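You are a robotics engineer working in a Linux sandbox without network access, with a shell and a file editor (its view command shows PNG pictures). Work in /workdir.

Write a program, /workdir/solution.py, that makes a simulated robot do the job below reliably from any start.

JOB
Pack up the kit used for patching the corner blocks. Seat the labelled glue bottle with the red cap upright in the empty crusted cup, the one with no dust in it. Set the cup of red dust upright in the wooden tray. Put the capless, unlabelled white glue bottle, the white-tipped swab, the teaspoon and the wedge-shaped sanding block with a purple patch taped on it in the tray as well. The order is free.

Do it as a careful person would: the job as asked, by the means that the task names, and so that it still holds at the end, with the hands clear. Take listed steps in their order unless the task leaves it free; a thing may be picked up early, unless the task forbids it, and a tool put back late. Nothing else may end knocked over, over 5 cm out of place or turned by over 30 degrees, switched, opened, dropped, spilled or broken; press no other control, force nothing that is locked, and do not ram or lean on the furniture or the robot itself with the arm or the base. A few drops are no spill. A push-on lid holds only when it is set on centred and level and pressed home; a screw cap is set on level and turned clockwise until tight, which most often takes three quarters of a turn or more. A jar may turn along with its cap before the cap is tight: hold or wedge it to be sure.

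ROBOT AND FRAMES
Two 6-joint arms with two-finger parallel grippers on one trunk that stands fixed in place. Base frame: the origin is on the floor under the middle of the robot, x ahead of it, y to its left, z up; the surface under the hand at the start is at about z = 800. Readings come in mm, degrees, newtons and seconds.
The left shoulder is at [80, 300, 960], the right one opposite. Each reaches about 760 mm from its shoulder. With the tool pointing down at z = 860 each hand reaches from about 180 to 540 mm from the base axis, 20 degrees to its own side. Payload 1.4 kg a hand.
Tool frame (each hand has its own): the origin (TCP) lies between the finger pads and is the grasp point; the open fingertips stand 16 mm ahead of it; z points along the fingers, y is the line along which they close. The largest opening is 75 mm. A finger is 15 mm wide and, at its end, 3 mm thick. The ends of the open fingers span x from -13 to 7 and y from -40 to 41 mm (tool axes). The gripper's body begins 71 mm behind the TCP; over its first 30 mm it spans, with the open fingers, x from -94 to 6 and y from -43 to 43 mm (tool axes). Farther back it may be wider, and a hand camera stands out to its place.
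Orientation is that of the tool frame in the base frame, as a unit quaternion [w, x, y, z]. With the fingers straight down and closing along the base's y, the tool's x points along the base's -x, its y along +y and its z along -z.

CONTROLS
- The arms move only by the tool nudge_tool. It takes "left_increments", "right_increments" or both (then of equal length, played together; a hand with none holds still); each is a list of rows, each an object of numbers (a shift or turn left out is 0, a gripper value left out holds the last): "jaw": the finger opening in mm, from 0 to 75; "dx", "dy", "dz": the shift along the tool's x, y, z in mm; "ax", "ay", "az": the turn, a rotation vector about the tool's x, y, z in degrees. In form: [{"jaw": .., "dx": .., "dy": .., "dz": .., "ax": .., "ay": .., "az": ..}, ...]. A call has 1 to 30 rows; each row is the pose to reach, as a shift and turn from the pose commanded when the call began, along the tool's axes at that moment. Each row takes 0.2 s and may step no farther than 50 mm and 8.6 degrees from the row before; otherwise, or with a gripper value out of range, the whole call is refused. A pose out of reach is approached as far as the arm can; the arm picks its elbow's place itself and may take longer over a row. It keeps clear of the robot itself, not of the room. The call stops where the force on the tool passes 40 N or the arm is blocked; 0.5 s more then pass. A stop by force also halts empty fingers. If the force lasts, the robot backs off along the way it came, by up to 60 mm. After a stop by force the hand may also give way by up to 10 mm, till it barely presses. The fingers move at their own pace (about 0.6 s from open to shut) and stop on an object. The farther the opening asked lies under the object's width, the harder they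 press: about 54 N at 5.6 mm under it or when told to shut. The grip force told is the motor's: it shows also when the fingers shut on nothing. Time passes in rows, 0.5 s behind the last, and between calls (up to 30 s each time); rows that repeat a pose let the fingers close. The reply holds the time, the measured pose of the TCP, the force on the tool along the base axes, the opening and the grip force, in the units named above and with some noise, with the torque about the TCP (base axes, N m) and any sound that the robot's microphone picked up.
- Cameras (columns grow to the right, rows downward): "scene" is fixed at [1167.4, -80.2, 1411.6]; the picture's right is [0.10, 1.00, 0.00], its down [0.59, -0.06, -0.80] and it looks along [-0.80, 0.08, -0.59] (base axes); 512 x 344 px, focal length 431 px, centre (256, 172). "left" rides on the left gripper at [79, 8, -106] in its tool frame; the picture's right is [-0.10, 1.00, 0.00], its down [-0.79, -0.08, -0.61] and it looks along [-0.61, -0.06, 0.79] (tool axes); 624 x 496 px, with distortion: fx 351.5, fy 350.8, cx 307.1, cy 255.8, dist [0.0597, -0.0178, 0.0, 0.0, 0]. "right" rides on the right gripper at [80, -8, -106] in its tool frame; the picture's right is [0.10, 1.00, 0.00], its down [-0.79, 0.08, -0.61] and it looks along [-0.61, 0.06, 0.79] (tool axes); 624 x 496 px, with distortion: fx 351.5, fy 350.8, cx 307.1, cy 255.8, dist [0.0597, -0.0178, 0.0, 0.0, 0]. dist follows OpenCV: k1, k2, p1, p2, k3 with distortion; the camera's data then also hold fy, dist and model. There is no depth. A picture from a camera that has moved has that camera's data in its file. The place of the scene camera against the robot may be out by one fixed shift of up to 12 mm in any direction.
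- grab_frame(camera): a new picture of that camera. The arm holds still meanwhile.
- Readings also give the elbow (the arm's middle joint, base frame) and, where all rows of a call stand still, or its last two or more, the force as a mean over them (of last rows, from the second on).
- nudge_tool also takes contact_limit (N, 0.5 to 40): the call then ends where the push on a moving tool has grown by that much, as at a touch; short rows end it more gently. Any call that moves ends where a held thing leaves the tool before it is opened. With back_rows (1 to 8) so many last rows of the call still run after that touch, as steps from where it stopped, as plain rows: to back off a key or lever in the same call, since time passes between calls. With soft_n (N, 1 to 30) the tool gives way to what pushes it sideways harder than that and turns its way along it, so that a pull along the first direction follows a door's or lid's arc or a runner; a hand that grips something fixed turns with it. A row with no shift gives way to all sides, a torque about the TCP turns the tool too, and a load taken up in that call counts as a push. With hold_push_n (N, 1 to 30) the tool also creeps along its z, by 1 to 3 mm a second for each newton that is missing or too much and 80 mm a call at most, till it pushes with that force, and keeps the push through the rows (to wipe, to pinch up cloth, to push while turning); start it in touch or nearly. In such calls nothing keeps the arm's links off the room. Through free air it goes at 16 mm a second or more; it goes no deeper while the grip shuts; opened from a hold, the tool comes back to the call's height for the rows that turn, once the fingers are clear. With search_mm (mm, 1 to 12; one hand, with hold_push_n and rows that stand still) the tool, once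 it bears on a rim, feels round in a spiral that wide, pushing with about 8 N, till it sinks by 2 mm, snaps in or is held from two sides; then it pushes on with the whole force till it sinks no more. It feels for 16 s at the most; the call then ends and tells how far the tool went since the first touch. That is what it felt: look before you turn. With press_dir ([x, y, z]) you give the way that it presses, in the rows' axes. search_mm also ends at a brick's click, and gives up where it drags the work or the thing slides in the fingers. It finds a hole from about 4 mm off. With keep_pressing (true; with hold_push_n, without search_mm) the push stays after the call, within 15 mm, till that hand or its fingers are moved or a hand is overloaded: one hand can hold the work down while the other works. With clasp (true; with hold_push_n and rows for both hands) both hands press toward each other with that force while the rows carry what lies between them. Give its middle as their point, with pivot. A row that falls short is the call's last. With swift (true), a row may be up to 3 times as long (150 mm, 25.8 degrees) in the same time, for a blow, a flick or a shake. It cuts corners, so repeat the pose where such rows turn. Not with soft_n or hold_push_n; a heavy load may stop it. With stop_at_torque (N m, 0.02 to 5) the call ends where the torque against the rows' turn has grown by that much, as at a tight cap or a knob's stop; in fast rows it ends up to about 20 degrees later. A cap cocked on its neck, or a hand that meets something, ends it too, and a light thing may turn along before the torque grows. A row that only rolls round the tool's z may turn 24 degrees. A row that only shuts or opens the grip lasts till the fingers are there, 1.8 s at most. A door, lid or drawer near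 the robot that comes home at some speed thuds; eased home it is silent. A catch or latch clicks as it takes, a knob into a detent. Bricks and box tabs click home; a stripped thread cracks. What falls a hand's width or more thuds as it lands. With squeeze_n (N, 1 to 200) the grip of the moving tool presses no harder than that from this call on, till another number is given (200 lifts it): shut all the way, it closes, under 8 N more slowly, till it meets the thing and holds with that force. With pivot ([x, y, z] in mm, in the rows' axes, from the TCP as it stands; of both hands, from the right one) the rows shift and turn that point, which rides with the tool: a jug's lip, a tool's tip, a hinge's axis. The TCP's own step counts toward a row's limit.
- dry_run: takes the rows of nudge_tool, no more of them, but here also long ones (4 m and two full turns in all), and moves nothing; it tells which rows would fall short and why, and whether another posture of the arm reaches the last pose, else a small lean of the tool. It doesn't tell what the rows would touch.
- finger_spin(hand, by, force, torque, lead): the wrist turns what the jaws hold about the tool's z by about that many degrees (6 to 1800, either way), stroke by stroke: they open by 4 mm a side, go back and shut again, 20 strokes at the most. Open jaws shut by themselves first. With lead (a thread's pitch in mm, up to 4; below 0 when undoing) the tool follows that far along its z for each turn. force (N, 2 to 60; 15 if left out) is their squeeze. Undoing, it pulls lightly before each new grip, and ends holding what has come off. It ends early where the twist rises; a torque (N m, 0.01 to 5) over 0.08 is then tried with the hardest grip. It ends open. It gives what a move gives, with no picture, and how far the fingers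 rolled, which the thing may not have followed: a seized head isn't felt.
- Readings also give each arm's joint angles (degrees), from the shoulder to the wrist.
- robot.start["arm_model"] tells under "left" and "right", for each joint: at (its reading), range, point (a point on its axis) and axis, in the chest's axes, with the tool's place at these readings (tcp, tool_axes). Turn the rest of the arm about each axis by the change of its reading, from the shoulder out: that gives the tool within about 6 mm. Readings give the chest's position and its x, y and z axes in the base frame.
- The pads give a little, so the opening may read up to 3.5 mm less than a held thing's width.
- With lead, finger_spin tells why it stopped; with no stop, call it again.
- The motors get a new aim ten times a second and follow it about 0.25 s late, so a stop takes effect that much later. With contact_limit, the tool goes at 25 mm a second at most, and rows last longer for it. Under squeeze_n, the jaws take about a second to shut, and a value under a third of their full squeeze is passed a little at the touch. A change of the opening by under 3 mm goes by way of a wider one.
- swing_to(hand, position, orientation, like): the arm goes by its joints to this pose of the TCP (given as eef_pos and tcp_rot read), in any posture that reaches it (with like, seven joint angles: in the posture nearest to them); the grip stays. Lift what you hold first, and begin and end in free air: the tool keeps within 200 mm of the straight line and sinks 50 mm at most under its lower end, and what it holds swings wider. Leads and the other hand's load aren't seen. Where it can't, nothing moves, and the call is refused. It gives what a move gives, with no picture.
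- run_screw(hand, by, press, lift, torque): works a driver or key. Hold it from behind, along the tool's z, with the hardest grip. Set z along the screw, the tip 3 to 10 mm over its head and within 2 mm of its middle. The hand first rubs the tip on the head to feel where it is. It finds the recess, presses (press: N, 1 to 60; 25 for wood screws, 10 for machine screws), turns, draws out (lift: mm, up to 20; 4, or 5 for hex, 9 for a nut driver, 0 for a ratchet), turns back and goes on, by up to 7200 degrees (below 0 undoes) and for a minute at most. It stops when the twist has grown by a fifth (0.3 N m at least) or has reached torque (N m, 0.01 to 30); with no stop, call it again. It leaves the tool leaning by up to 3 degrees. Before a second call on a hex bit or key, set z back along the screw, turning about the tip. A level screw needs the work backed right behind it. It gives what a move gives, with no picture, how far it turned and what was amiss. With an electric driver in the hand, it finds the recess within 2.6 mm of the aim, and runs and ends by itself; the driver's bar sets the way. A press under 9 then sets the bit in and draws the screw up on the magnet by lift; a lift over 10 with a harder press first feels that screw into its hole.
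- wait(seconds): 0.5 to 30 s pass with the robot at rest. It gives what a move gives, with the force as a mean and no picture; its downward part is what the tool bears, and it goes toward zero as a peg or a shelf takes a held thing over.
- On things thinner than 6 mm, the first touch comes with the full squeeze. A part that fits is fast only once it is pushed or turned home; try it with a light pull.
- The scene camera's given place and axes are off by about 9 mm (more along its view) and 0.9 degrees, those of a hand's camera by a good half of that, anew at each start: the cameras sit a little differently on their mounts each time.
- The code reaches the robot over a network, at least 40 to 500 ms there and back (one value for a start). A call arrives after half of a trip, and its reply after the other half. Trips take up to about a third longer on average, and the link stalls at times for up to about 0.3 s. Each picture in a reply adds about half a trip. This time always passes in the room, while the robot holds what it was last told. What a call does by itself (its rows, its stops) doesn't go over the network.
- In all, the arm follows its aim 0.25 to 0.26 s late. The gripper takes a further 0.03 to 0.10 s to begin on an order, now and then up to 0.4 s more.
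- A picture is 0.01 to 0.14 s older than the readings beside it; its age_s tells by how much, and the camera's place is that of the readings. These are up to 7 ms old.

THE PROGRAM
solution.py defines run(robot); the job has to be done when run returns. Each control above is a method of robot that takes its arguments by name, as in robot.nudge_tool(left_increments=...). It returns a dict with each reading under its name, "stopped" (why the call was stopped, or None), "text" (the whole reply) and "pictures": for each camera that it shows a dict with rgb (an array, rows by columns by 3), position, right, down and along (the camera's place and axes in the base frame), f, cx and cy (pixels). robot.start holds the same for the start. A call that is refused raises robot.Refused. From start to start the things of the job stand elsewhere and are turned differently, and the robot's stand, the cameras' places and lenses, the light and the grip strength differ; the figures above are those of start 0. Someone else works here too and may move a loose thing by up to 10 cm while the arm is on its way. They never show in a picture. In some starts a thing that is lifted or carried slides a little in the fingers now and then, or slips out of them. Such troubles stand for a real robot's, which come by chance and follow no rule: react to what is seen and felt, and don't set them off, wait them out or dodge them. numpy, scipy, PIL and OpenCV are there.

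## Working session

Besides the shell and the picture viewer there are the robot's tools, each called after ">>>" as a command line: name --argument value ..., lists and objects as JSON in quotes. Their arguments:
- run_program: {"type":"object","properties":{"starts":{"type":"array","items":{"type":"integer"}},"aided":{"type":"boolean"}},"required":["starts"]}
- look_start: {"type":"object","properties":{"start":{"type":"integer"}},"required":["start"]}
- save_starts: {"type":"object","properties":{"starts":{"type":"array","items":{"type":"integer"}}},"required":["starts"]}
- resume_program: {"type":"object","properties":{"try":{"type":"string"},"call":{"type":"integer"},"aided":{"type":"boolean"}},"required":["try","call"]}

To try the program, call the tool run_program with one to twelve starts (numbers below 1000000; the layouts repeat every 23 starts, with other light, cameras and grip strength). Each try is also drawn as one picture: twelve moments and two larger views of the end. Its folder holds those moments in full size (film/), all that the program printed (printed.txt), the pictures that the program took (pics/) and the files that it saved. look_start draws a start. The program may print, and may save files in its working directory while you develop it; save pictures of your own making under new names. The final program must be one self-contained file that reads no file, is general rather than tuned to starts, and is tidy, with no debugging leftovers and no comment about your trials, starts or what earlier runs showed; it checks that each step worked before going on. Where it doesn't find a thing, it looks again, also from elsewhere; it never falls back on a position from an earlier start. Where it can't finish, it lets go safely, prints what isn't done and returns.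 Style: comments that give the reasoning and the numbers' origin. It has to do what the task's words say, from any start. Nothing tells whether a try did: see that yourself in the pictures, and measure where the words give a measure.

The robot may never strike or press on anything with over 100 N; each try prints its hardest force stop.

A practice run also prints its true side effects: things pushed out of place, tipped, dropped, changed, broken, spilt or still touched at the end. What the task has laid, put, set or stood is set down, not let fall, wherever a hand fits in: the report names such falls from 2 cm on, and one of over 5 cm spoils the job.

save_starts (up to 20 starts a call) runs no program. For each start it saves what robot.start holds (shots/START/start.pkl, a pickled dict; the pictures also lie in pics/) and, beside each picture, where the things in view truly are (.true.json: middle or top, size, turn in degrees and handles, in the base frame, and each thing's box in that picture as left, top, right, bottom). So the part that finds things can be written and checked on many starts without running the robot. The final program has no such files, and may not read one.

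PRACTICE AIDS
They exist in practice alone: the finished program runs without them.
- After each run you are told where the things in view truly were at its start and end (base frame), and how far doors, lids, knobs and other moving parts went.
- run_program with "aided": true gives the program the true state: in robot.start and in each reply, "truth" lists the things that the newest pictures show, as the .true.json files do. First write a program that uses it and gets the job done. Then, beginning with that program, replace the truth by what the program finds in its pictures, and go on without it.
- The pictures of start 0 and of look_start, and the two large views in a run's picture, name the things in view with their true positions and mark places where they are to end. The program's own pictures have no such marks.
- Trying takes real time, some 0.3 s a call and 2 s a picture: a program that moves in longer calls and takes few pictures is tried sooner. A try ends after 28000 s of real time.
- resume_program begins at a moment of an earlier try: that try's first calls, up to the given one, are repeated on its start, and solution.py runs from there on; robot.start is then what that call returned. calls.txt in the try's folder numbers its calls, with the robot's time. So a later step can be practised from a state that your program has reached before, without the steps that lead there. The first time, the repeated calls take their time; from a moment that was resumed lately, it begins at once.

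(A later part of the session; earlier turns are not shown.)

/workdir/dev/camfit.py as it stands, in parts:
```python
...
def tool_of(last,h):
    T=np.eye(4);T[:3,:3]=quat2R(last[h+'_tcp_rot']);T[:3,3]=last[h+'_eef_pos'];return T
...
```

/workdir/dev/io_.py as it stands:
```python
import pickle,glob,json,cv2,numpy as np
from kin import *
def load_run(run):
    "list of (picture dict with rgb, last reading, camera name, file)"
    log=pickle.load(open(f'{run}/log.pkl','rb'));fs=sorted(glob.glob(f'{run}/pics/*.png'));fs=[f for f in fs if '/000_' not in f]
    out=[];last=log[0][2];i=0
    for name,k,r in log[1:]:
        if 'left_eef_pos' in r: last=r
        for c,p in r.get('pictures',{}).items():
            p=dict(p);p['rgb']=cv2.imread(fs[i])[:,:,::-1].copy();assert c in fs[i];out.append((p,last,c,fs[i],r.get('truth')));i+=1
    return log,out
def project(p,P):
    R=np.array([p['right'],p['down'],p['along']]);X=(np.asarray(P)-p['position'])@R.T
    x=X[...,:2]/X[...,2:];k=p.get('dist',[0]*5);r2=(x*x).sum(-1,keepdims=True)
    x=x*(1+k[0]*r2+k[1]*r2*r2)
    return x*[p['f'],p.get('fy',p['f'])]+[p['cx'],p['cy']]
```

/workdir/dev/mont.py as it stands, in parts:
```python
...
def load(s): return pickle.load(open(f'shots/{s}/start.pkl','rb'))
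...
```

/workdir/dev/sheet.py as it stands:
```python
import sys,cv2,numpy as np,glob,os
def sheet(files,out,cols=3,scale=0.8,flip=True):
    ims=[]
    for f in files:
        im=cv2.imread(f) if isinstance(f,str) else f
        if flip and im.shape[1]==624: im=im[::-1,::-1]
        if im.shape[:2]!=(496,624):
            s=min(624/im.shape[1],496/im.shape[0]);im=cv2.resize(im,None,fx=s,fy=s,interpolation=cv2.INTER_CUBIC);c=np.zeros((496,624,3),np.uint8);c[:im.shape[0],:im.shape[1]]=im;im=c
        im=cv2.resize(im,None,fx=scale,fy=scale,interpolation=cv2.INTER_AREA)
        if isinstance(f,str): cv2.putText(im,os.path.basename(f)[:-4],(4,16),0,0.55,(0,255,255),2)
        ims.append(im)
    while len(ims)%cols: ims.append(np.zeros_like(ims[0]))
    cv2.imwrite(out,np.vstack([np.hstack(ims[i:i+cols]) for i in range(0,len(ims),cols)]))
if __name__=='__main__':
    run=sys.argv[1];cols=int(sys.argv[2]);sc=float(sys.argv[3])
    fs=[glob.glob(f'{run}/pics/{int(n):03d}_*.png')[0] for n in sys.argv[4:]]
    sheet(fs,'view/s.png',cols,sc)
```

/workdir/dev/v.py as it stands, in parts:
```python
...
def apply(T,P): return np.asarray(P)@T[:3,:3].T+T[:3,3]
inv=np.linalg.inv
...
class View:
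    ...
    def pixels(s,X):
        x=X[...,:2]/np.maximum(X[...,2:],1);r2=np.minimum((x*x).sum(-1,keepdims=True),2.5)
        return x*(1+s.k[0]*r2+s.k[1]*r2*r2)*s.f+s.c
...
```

```bash
cd /workdir && ls runs/006_start21 runs/006_start21/pics shots/0 shots/0/pics && cat shots/0/pics/000_scene.true.json | head -120 && python3 dev/sheet.py runs/006_start21 3 0.8 1 2 3 6 7 9 10 11 13 15 18 19
```

```text
runs/006_start21:
calls.txt
film
film.png
fit.pkl
log.pkl
pics
printed.txt
solution.py

runs/006_start21/pics:
000_left.json
000_left.png
000_right.json
000_right.png
000_scene.json
000_scene.png
006_scene.json
006_scene.png
008_right.json
008_right.png
010_right.json
010_right.png
013_right.json
013_right.png
015_right.json
015_right.png
017_right.json
017_right.png
020_right.json
020_right.png
022_right.json
022_right.png
024_right.json
024_right.png
026_right.json
026_right.png
029_right.json
029_right.png
031_right.json
031_right.png
036_left.json
036_left.png
039_left.json
039_left.png
041_left.json
041_left.png
043_left.json
043_left.png
046_left.json
046_left.png
048_left.json
048_left.png
050_left.json
050_left.png
053_left.json
053_left.png
055_left.json
055_left.png
056_scene.json
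056_scene.png

shots/0:
fit.pkl
pics
start.pkl

shots/0/pics:
000_left.json
000_left.png
000_left.true.json
000_right.json
000_right.png
000_right.true.json
000_scene.json
000_scene.png
000_scene.true.json
{"time_s": 0.0, "things": [{"name": "labelled thin-glue bottle", "centre": [603.0, -251.0, 852.0], "size": [33.0, 33.0, 104.0], "yaw": 167.0, "tilt": 0, "foot_top_z": [800.0, 904.0], "box": [115, 231, 137, 268]}, {"name": "taped sanding block", "centre": [599.0, 236.0, 818.0], "size": [84.0, 31.0, 36.0], "yaw": 110.0, "tilt": 0, "foot_top_z": [800.0, 836.0], "box": [361, 223, 405, 255]}, {"name": "wooden tray", "top": [520.0, 20.0, 808.0], "size": [190.0, 150.0], "yaw": -92.0}, {"name": "red dust cup", "centre": [752.0, 88.0, 832.0], "size": [73.0, 71.0, 64.0], "yaw": -97.0, "tilt": 0, "foot_top_z": [800.0, 864.0], "box": [306, 273, 356, 334]}, {"name": "bare thin-glue bottle", "centre": [502.0, 193.0, 852.0], "size": [33.0, 33.0, 104.0], "yaw": -34.0, "tilt": 0, "foot_top_z": [800.0, 904.0], "box": [341, 171, 359, 215]}, {"name": "teaspoon", "centre": [471.0, -130.0, 807.0], "size": [140.0, 29.0, 14.0], "yaw": 7.0, "tilt": 0, "foot_top_z": [800.0, 814.0], "handles": [[452.0, -132.0, 807.0]], "box": [190, 189, 205, 231]}, {"name": "glue swab", "centre": [484.0, -178.0, 804.0], "size": [172.0, 10.0, 10.0], "yaw": -1.0, "tilt": 1, "foot_top_z": [797.0, 810.0], "box": [166, 189, 176, 245]}, {"name": "nozzle cap", "centre": [603.0, -251.0, 895.0], "size": [12.0, 12.0, 24.0], "yaw": 167.0, "tilt": 0, "foot_top_z": [883.0, 907.0], "box": [114, 218, 124, 233]}, {"name": "wooden tray", "centre": [520.0, 20.0, 825.0], "size": [210.0, 170.0, 50.0], "yaw": -90.0, "tilt": 0, "foot_top_z": [800.0, 850.0], "box": [215, 176, 331, 255]}, {"name": "bottle cup", "centre": [690.0, -80.0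, 831.0], "size": [84.0, 82.0, 62.0], "yaw": -90.0, "tilt": 0, "foot_top_z": [800.0, 862.0], "box": [194, 251, 248, 312]}, {"name": "corner block", "centre": [838.0, 256.0, 819.0], "size": [84.0, 36.0, 31.0], "yaw": -142.0, "tilt": 180, "foot_top_z": [804.0, 835.0], "box": [419, 333, 467, 344]}]}Traceback (most recent call last):
  File "/workdir/dev/sheet.py", line 16, in <module>
    fs=[glob.glob(f'{run}/pics/{int(n):03d}_*.png')[0] for n in sys.argv[4:]]
        ~~~~~~~~~~~~~~~~~~~~~~~~~~~~~~~~~~~~~~~~~~~^^^
IndexError: list index out of range
```

View /workdir/start0/pics/000_scene.png

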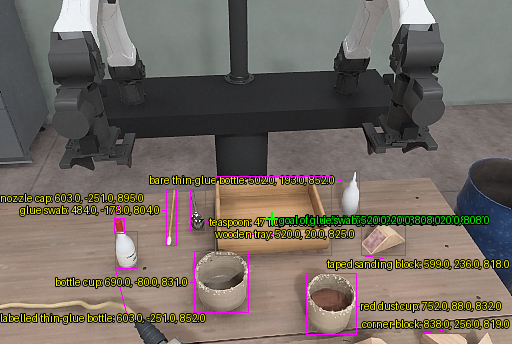

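```bash
cd /workdir && python3 dev/sheet.py runs/006_start21 3 0.8 6 8 10 15 17 22 26 29 39 43 50 55
```

```text
(no output)
```

View /workdir/view/s.png

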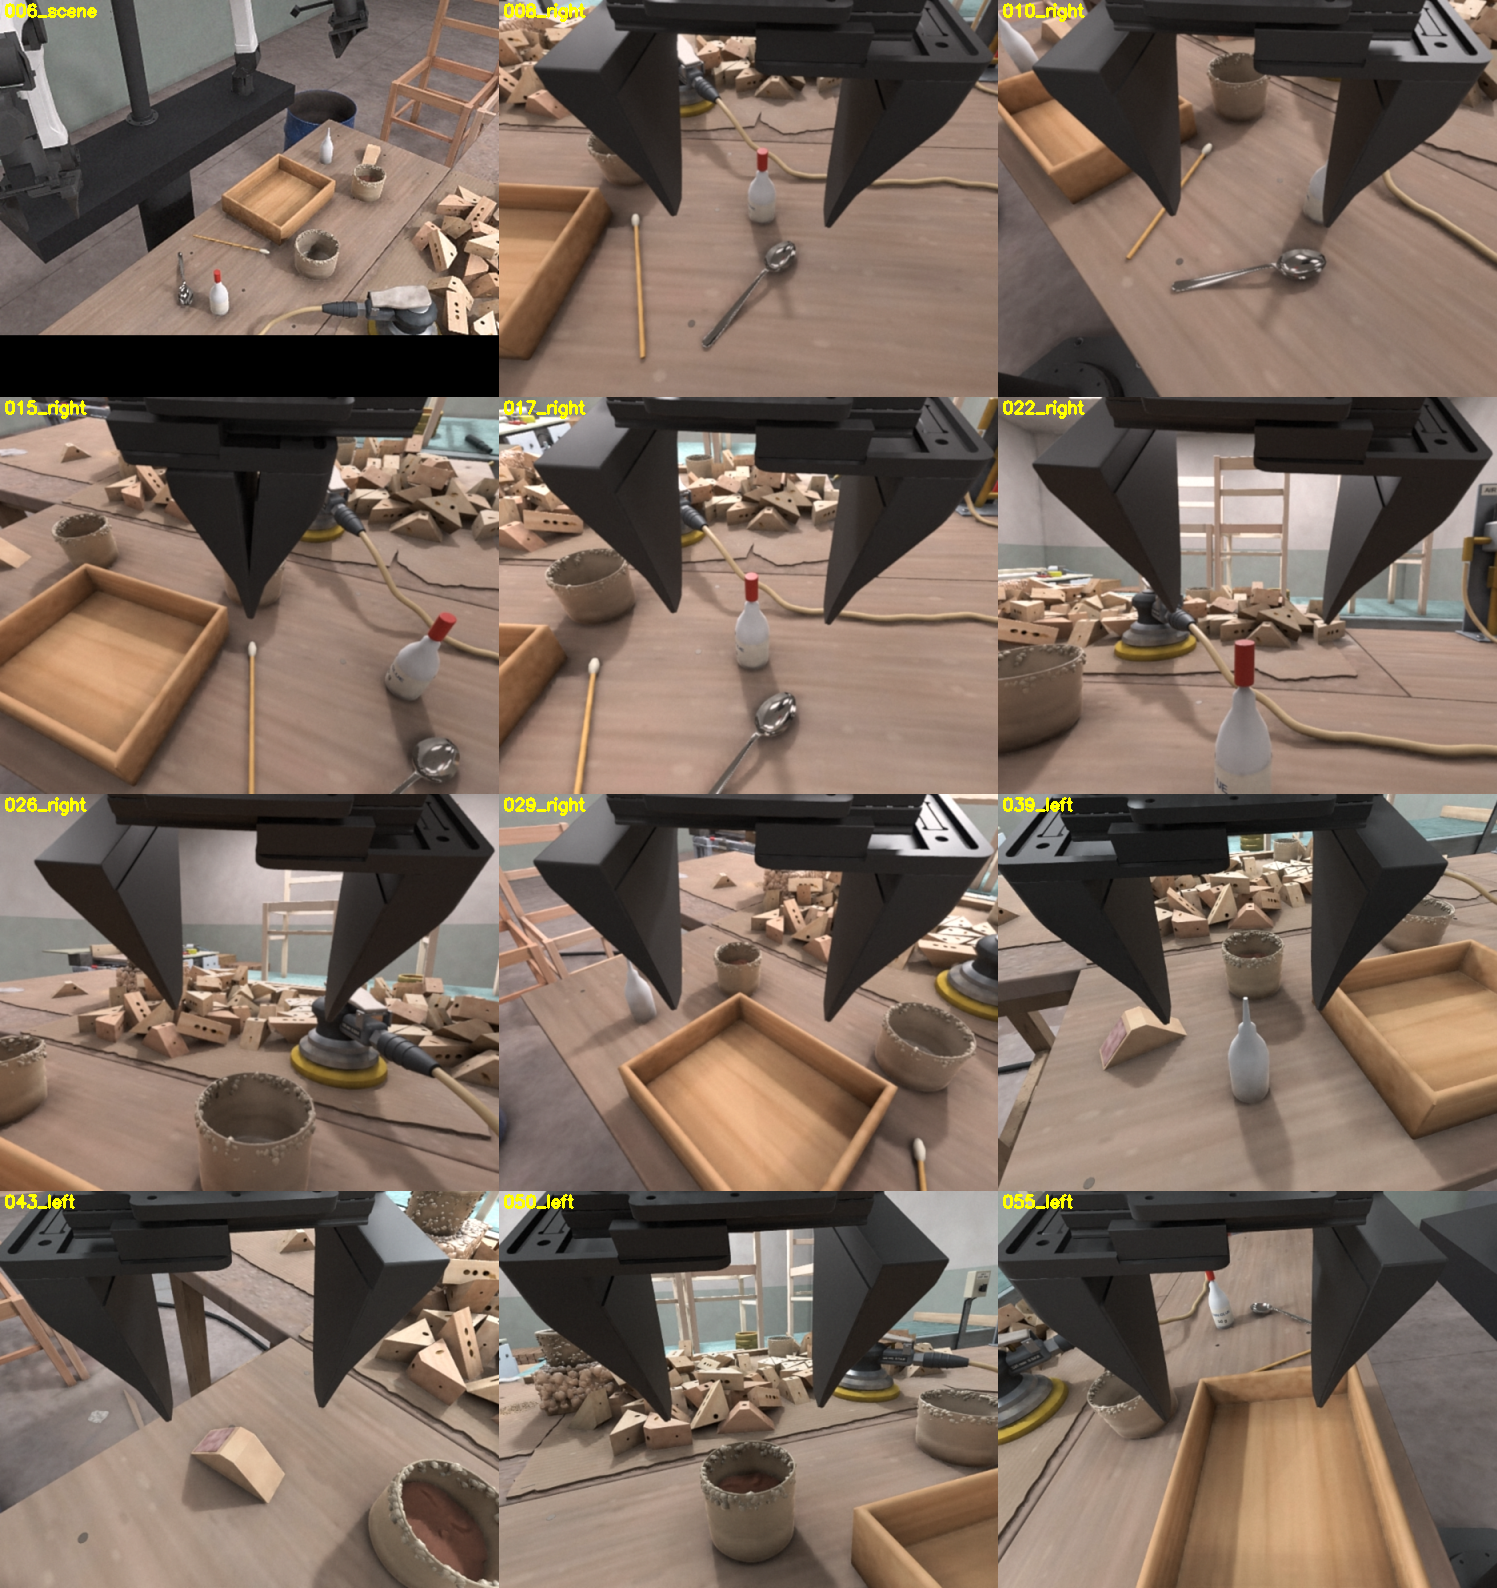

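```bash
cd /workdir && head -c 1500 runs/006_start21/calls.txt; echo; cat runs/006_start21/pics/008_right.json; echo; cat dev/colstat.py; python3 - <<'E'
import pickle
l=pickle.load(open('runs/006_start21/log.pkl','rb'))
r=l[3][2];print({k:v for k,v in r.items() if k not in('truth',)})
E
```

```text
1 1.2 s nudge_tool
2 2.9 s nudge_tool
3 4.0 s nudge_tool
4 5.8 s nudge_tool
5 5.9 s grab_frame
6 8.0 s nudge_tool
7 8.1 s grab_frame
8 10.2 s nudge_tool
9 10.3 s grab_frame
10 12.8 s nudge_tool
11 13.0 s grab_frame
12 14.9 s nudge_tool
13 15.1 s grab_frame
14 16.7 s nudge_tool
15 16.8 s grab_frame
16 18.5 s nudge_tool
17 18.7 s grab_frame
18 19.6 s nudge_tool
19 19.8 s grab_frame
20 21.5 s nudge_tool
21 21.6 s grab_frame
22 23.0 s nudge_tool
23 23.2 s grab_frame
24 25.1 s nudge_tool
25 25.2 s grab_frame
26 27.4 s nudge_tool
27 27.5 s grab_frame
28 30.5 s nudge_tool
29 32.7 s nudge_tool
30 34.9 s nudge_tool
31 35.0 s grab_frame
32 36.3 s nudge_tool
33 36.5 s grab_frame
34 37.8 s nudge_tool
35 38.0 s grab_frame
36 40.3 s nudge_tool
37 40.5 s grab_frame
38 44.3 s nudge_tool
39 44.4 s grab_frame
40 46.4 s nudge_tool
41 46.5 s grab_frame
42 47.9 s nudge_tool
43 48.0 s grab_frame
44 49.9 s nudge_tool
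45 50.1 s grab_frame
46 52.2 s nudge_tool
47 52.3 s grab_frame
48 52.6 s grab_frame

{"position": [283.6, -293.6, 1089.3], "right": [-0.1518, 0.9883, -0.0125], "down": [0.7255, 0.12, 0.6776], "along": [0.6713, 0.0938, -0.7353], "f": 351.5, "cx": 307.1, "cy": 255.8, "fy": 350.8, "dist": [0.0597, -0.0178, 0.0, 0.0, 0], "model": "radial", "age_s": 0.044}
import sys; sys.path.insert(0,'dev')
from camfit import *
import glob,collections
np.set_printoptions(suppress=True,linewidth=200,precision=2)
rng=np.random.default_rng(0)
def surf(part,n):
    h=ConvexHull(part.points);tri=part.points[h.simplices];A=np.linalg.norm(np.cross(tri[:,1]-tri[:,0],tri[:,2]-tri[:,0]),axis=1)
    i=rng.choice(len(A),n,p=A/A.sum());w=rng.dirichlet([1,1,1],n);return (tri[i]*w[:,:,None]).sum(1),h.equations[i,:3]
EX={'dust cup':('dust',np.c_[rng.uniform(-18,18,(200,2)),np.full(200,39)]),'block':('patch',np.array([(x,y,35.8-(abs(x)-7)*1.03+.1) for x in np.linspace(-37,-16,10) for y in np.linspace(-9,9,8)])),'tray':('floor',np.c_[rng.uniform(-90,90,300),rng.uniform(-70,70,300),np.full(300,8)])}
out=[]
for f in sorted(glob.glob('shots/*/fit.pkl'))+sorted(glob.glob('runs/006*/fit.pkl')):
    things,res=pickle.load(open(f,'rb'))
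    for r in res:
        if r['q']<.36: continue
        p=dict(r['p']);p['rgb']=cv2.imread(r['f'].replace('../',''))[:,:,::-1].copy();view=View(p);Tc=r['T'];eye=Tc[:3,3]
        bl=[(gripper(r['opening']),Tc@inv(view.T)@r['tool'],6)] if r['tool'] is not None else []
        def colours(W,own):
            X=apply(inv(Tc),W);uv=view.pixels(X);k=(X[:,2]>30)&view.inside(uv)&(X[:,2]<(500 if bl else 3000))
            for n,T in things.items():
                for part in SHAPES[n]:
                    if n==own=='dust cup' and W[:,2].std()<.01: continue
                    k&=~part.hides(apply(inv(T),eye),apply(inv(T),W),-.4 if n==own else 2)
            for parts,T,m in bl:
                for part in parts: k&=~part.hides(apply(inv(T),eye),apply(inv(T),W),m)
            return view.sample(view.F,uv[k][None])[0] if k.sum()>8 else None
        t=things['tray'][:3,3];B=colours(np.c_[rng.uniform(-90,200,3000)+t[0],rng.uniform(-450,300,3000)+t[1],np.full(3000,800)],None)
        if B is None: continue
        ref=np.median(B,0);rec={'bench':B-ref,'ref':ref,'cam':r['cam'],'f':r['f']}
        for n,T in things.items():
            e=apply(inv(T),eye)
            for part in SHAPES[n]:
                P,N=surf(part,300);k=(N*unit(e-P)).sum(1)>(.8 if n=='swab' else .35)
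                if part.colour=='hollow' and n=='dust cup': continue
                c=colours(apply(T,P[k]),n) if k.sum()>8 else None
                if c is not None: rec[part.colour]=np.vstack([rec.get(part.colour,np.zeros((0,3))),c-ref])
            if n in EX:
                P=EX[n][1]
                if n=='dust cup':
                    Q=P+(e-P)*((64-39)/(e[2]-39));P=P[np.hypot(Q[:,0],Q[:,1])<27] if e[2]>70 else P[:0]
                c=colours(apply(T,P),n) if len(P)>8 else None
                if c is not None: rec[EX[n][0]]=c-ref
        out.append(rec)
pickle.dump(out,open('dev/col.pkl','wb'))
for cam in ('scene','hand'):
    R=[r for r in out if (r['cam']=='scene')==(cam=='scene')]
    print(cam,len(R),'ref',np.percentile([r['ref'] for r in R],[2,50,98],axis=0).T.round(2).tolist())
    for c in ('bench','tray','floor','cup','hollow','dust','bottle','cap','block','patch','stick','tip','steel'):
        M=np.array([np.median(r[c],0) for r in R if c in r]);S=np.array([np.subtract(*np.percentile(r[c],[84,16],axis=0))/2 for r in R if c in r])
        print('  %-7s'%c,len(M),'med',np.median(M,0),'between',np.subtract(*np.percentile(M,[84,16],axis=0))/2,'within',np.median(S,0))
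{'stopped': None, 'text': "clock: 4.0\nleft_eef_pos: [298.0, 430.0, 1020.4]\nleft_tcp_rot: [0.164, -0.239, 0.956, 0.042]\nleft_force: [3.3, 0.7, 1.4]\nleft_ft_torque: [-0.02, 0.04, 0.07]\nleft_opening: 75.1\nleft_grip_force: 0.0\nleft_joint angles: [-28.6, -7.9, 0.0, 102.5, 65.9, 89.9, -0.5]\nleft_elbow: [46.0, 292.0, 1220.8]\nright_eef_pos: [331.2, -533.7, 950.0]\nright_tcp_rot: [-0.005, 0.002, 1.0, -0.002]\nright_force: [-4.1, 3.3, -3.1]\nright_ft_torque: [-0.02, -0.03, -0.05]\nright_opening: 75.1\nright_grip_force: 0.0\nright_joint angles: [-36.3, 27.5, 0.0, 77.3, 75.6, 90.6, -36.1]\nright_elbow: [174.0, -384.0, 1193.9]\nright joints allow a turn about the tool's z of: [160.0, -80.0]\nchest position: [0.0, 0.0, 960.2]\nchest axes: [[1.0, 0.0, 0.0], [0.0, 1.0, 0.0], [0.0, 0.0, 1.0]]", 'clock': 4.0, 'left_eef_pos': [298.0, 430.0, 1020.4], 'left_tcp_rot': [0.164, -0.239, 0.956, 0.042], 'left_force': [3.3, 0.7, 1.4], 'left_ft_torque': [-0.02, 0.04, 0.07], 'left_opening': 75.1, 'left_grip_force': 0.0, 'left_joint angles': [-28.6, -7.9, 0.0, 102.5, 65.9, 89.9, -0.5], 'left_elbow': [46.0, 292.0, 1220.8], 'right_eef_pos': [331.2, -533.7, 950.0], 'right_tcp_rot': [-0.005, 0.002, 1.0, -0.002], 'right_force': [-4.1, 3.3, -3.1], 'right_ft_torque': [-0.02, -0.03, -0.05], 'right_opening': 75.1, 'right_grip_force': 0.0, 'right_joint angles': [-36.3, 27.5, 0.0, 77.3, 75.6, 90.6, -36.1], 'right_elbow': [174.0, -384.0, 1193.9], "right joints allow a turn about the tool's z of": [160.0, -80.0], 'chest position': [0.0, 0.0, 960.2], 'chest axes': [[1.0, 0.0, 0.0], [0.0, 1.0, 0.0], [0.0, 0.0, 1.0]], 'pictures': {}}
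```

```bash
cd /workdir && mkdir -p src && python3 - <<'E'
import sys; sys.path.insert(0,'dev')
from camfit import *
ims=[]
for f,run in (('010_right','006_start21'),('043_left','006_start21'),('015_right','006_start21')):
    im=cv2.imread(f'runs/{run}/pics/{f}.png')
    c=im[200:400,130:500][::-1,::-1]
    c=(255*(c/255.)**0.6).astype(np.uint8)
    ims.append(cv2.resize(c,None,fx=2.6,fy=2.6,interpolation=cv2.INTER_CUBIC))
cv2.imwrite('view/s.png',np.vstack(ims))
E
```

```text
(no output)
```

View /workdir/view/s.png

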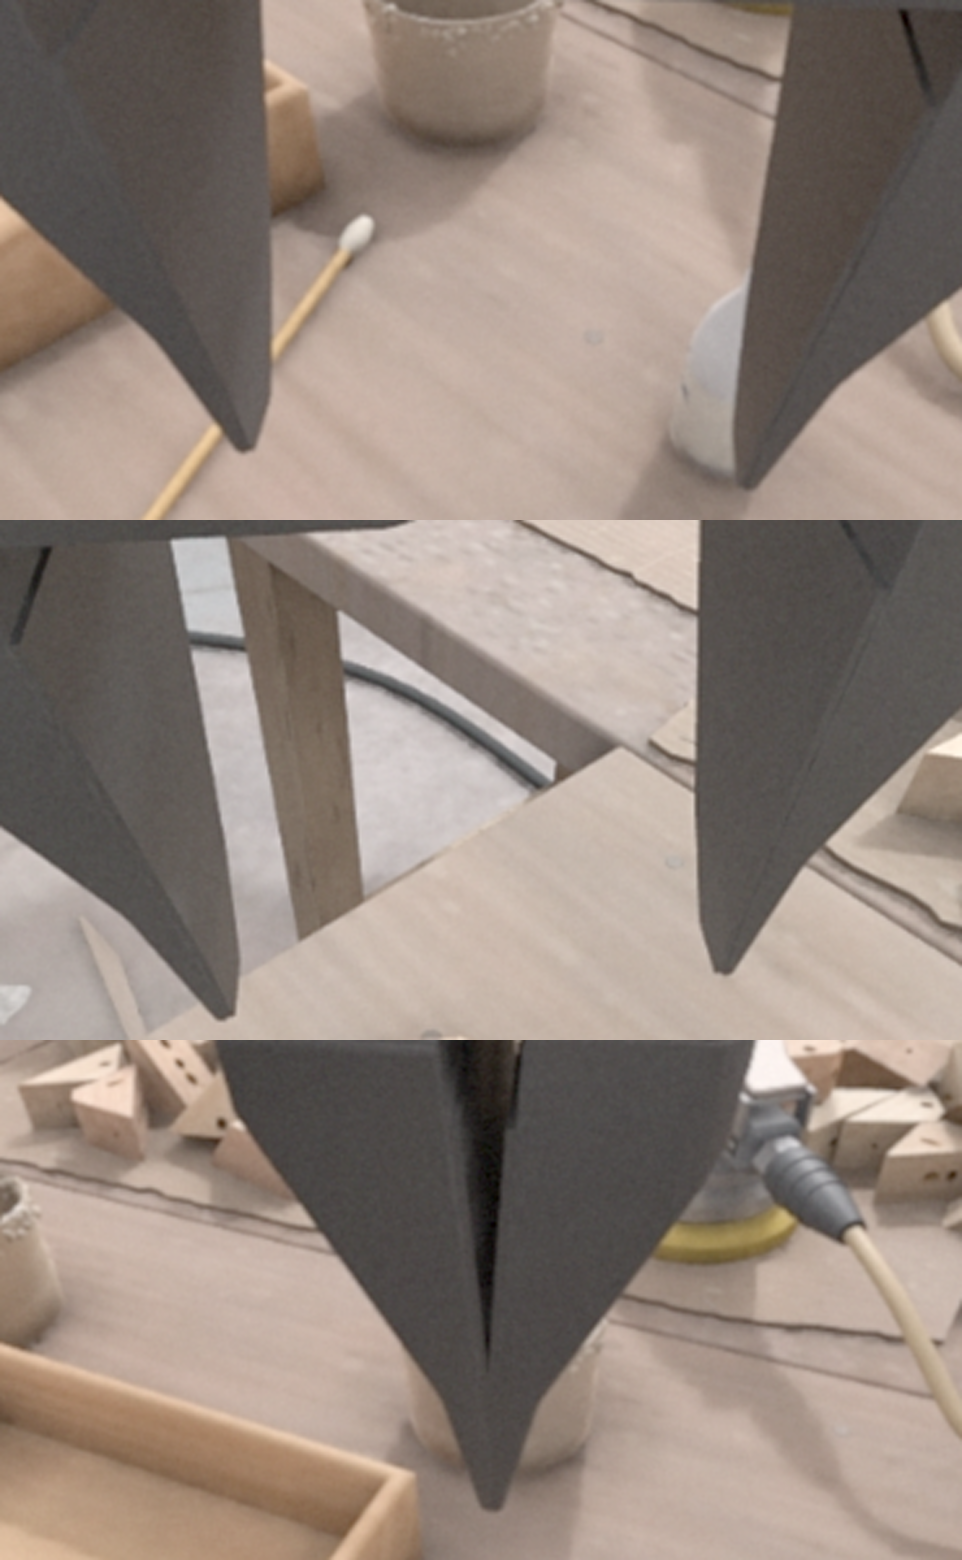

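```bash
cd /workdir && cat > dev/tips.py <<'E'
import sys; sys.path.insert(0,'dev')
from camfit import *
import glob
np.set_printoptions(suppress=True,linewidth=200,precision=2)
def tip(view,M,side,op):
    # M: tool -> camera
    u0,ub=view.pixels(apply(M,[[6,side*(op/2+1),16],[5,side*(op/2+3),-12]]))
    x0,y0=int(u0[0])-35,int(u0[1])-30
    L=view.F[y0:y0+95,x0:x0+70,0]
    a=np.clip(ub-[x0,y0],0,[69,94]).astype(int)
    dark,bright=L[a[1],a[0]],np.median(L[:30])
    if bright-dark<.4: return None
    n,lab=cv2.connectedComponents((L<np.log((np.exp(dark)+np.exp(bright))/2)).astype(np.uint8))
    r,c=np.nonzero(lab==lab[a[1],a[0]]);k=r<=r.min()+1
    if r.min()<3 or k.sum()>16: return None
    return np.array([c[k].mean()+x0,r[k].mean()+y0])
def one(p,last,h):
    view=View(p);M=inv(view.T)@tool_of(last,h);op=last[h+'_opening'];out=[]
    for s in (1,-1):
        t=tip(view,M,s,op)
        out+=list(t-view.pixels(apply(M,[[7,s*(op/2+1.5),16]]))[0]) if t is not None else [np.nan]*2
    return out,M
for h in ('left','right'):
    R=[];Ms=[]
    for s in range(40):
        d=pickle.load(open(f'shots/{s}/start.pkl','rb'));o,M=one(d['pictures'][h],d,h);R.append(o);Ms.append(np.r_[inv(M)[:3,3],Rotation.from_matrix(inv(M)[:3,:3]).as_rotvec(degrees=True)])
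    R=np.array(R);print(h,'n',(~np.isnan(R)).sum(0),'med',np.nanmedian(R,0),'mean',np.nanmean(R,0),'sd',np.nanstd(R,0),'sep',np.nanmean(R[:,0]-R[:,2]),np.nanstd(R[:,0]-R[:,2]),'roll',np.nanstd(R[:,1]-R[:,3]));print(np.mean(Ms,0),np.std(Ms,0))
for run in sorted(glob.glob('runs/006*')):
    log,pics=load_run(run)
    for h in ('left','right'):
        R=np.array([one(p,last,h)[0] for p,last,c,f,tr in pics if c==h and last[h+'_opening']>70])
        print(run,h,len(R),(~np.isnan(R)).sum(0),np.nanmedian(R,0),np.nanstd(R,0))
        for p,last,c,f,tr in pics:
            if c==h and last[h+'_opening']<70: print('   shut',last[h+'_opening'],np.array(one(p,last,h)[0]))
E
python3 dev/tips.py; python3 - <<'E'
import pickle,numpy as np
for s in range(0,40,7):
    d=pickle.load(open(f'/workdir/shots/{s}/start.pkl','rb'))
    print({k:v for k,v in d['pictures']['left'].items() if k in('f','fy','cx','cy','dist')},{k:v for k,v in d['pictures']['scene'].items() if k in('f','fy','cx','cy','dist')},d['chest position'])
E
```

```text
left n [33 33 37 37] med [ 3.    3.19 -6.08  3.72] mean [ 4.14  0.76 -3.38  1.84] sd [11.    7.05 12.79  6.96] sep 6.343856837539061 10.968963249106476 roll 2.762149852026714
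[  79.25    7.9  -105.66  -28.45  -31.35   91.79] [0.77 0.69 0.38 0.07 0.07 0.08]
right n [32 32 37 37] med [ 6.47  2.53 -1.88  0.57] mean [ 5.04  1.37 -4.07  0.34] sd [ 7.51  8.06 13.26  9.16] sep 7.618768443890547 13.645346340359414 roll 6.273493866424943
[  79.81   -7.72 -106.08  -30.59  -27.72   81.1 ] [0.81 0.85 0.24 0.08 0.07 0.08]
runs/006_start11 left 9 [8 8 8 8] [ 7.26 -3.77  3.17  0.02] [12.85  8.5  12.75  8.19]
runs/006_start11 right 10 [9 9 7 7] [-8.22  4.14 -0.63  3.73] [12.68  4.46 11.42  3.14]
   shut 0.0 [-8.08  4.27 -0.63  4.91]
runs/006_start14 left 9 [8 8 6 6] [ 18.45 -15.67  20.58 -14.18] [1.17 4.11 0.93 4.1 ]
runs/006_start14 right 10 [8 8 9 9] [11.92  0.95  8.92  0.65] [ 1.23  0.6  14.51  4.86]
   shut 0.0 [nan nan nan nan]
runs/006_start21 left 9 [9 9 4 4] [11.72  2.99 12.58  4.26] [7.74 6.62 0.66 0.94]
runs/006_start21 right 10 [ 8  8 10 10] [3.55 3.38 2.74 5.26] [ 9.25  5.99 10.81  7.22]
   shut 0.0 [-0.73  4.43  6.56  4.26]
runs/006_start3 left 9 [7 7 7 7] [ 2.02  3.07 -0.41  2.78] [ 2.49  1.65 12.08  2.77]
runs/006_start3 right 10 [7 7 7 7] [14.93  6.06 -8.26  3.86] [21.18  1.63  7.19  8.32]
   shut 0.0 [nan nan nan nan]
{'f': 351.5, 'cx': 307.1, 'cy': 255.8, 'fy': 350.8, 'dist': array([ 0.0597, -0.0178,  0.    ,  0.    ,  0.    ])} {'f': 431.4, 'cx': 256.0, 'cy': 172.0} [0.0, -0.1, 960.0]
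{'f': 351.5, 'cx': 307.1, 'cy': 255.8, 'fy': 350.8, 'dist': array([ 0.0597, -0.0178,  0.    ,  0.    ,  0.    ])} {'f': 472.6, 'cx': 256.0, 'cy': 172.0} [-0.1, 0.1, 960.2]
{'f': 351.5, 'cx': 307.1, 'cy': 255.8, 'fy': 350.8, 'dist': array([ 0.0597, -0.0178,  0.    ,  0.    ,  0.    ])} {'f': 451.6, 'cx': 256.0, 'cy': 172.0} [-0.1, -0.0, 960.3]
{'f': 351.5, 'cx': 307.1, 'cy': 255.8, 'fy': 350.8, 'dist': array([ 0.0597, -0.0178,  0.    ,  0.    ,  0.    ])} {'f': 463.9, 'cx': 256.0, 'cy': 172.0} [0.0, 0.0, 960.2]
{'f': 351.5, 'cx': 307.1, 'cy': 255.8, 'fy': 350.8, 'dist': array([ 0.0597, -0.0178,  0.    ,  0.    ,  0.    ])} {'f': 472.6, 'cx': 256.0, 'cy': 172.0} [-0.0, 0.1, 960.1]
{'f': 351.5, 'cx': 307.1, 'cy': 255.8, 'fy': 350.8, 'dist': array([ 0.0597, -0.0178,  0.    ,  0.    ,  0.    ])} {'f': 402.1, 'cx': 256.0, 'cy': 172.0} [0.2, 0.0, 959.9]
```

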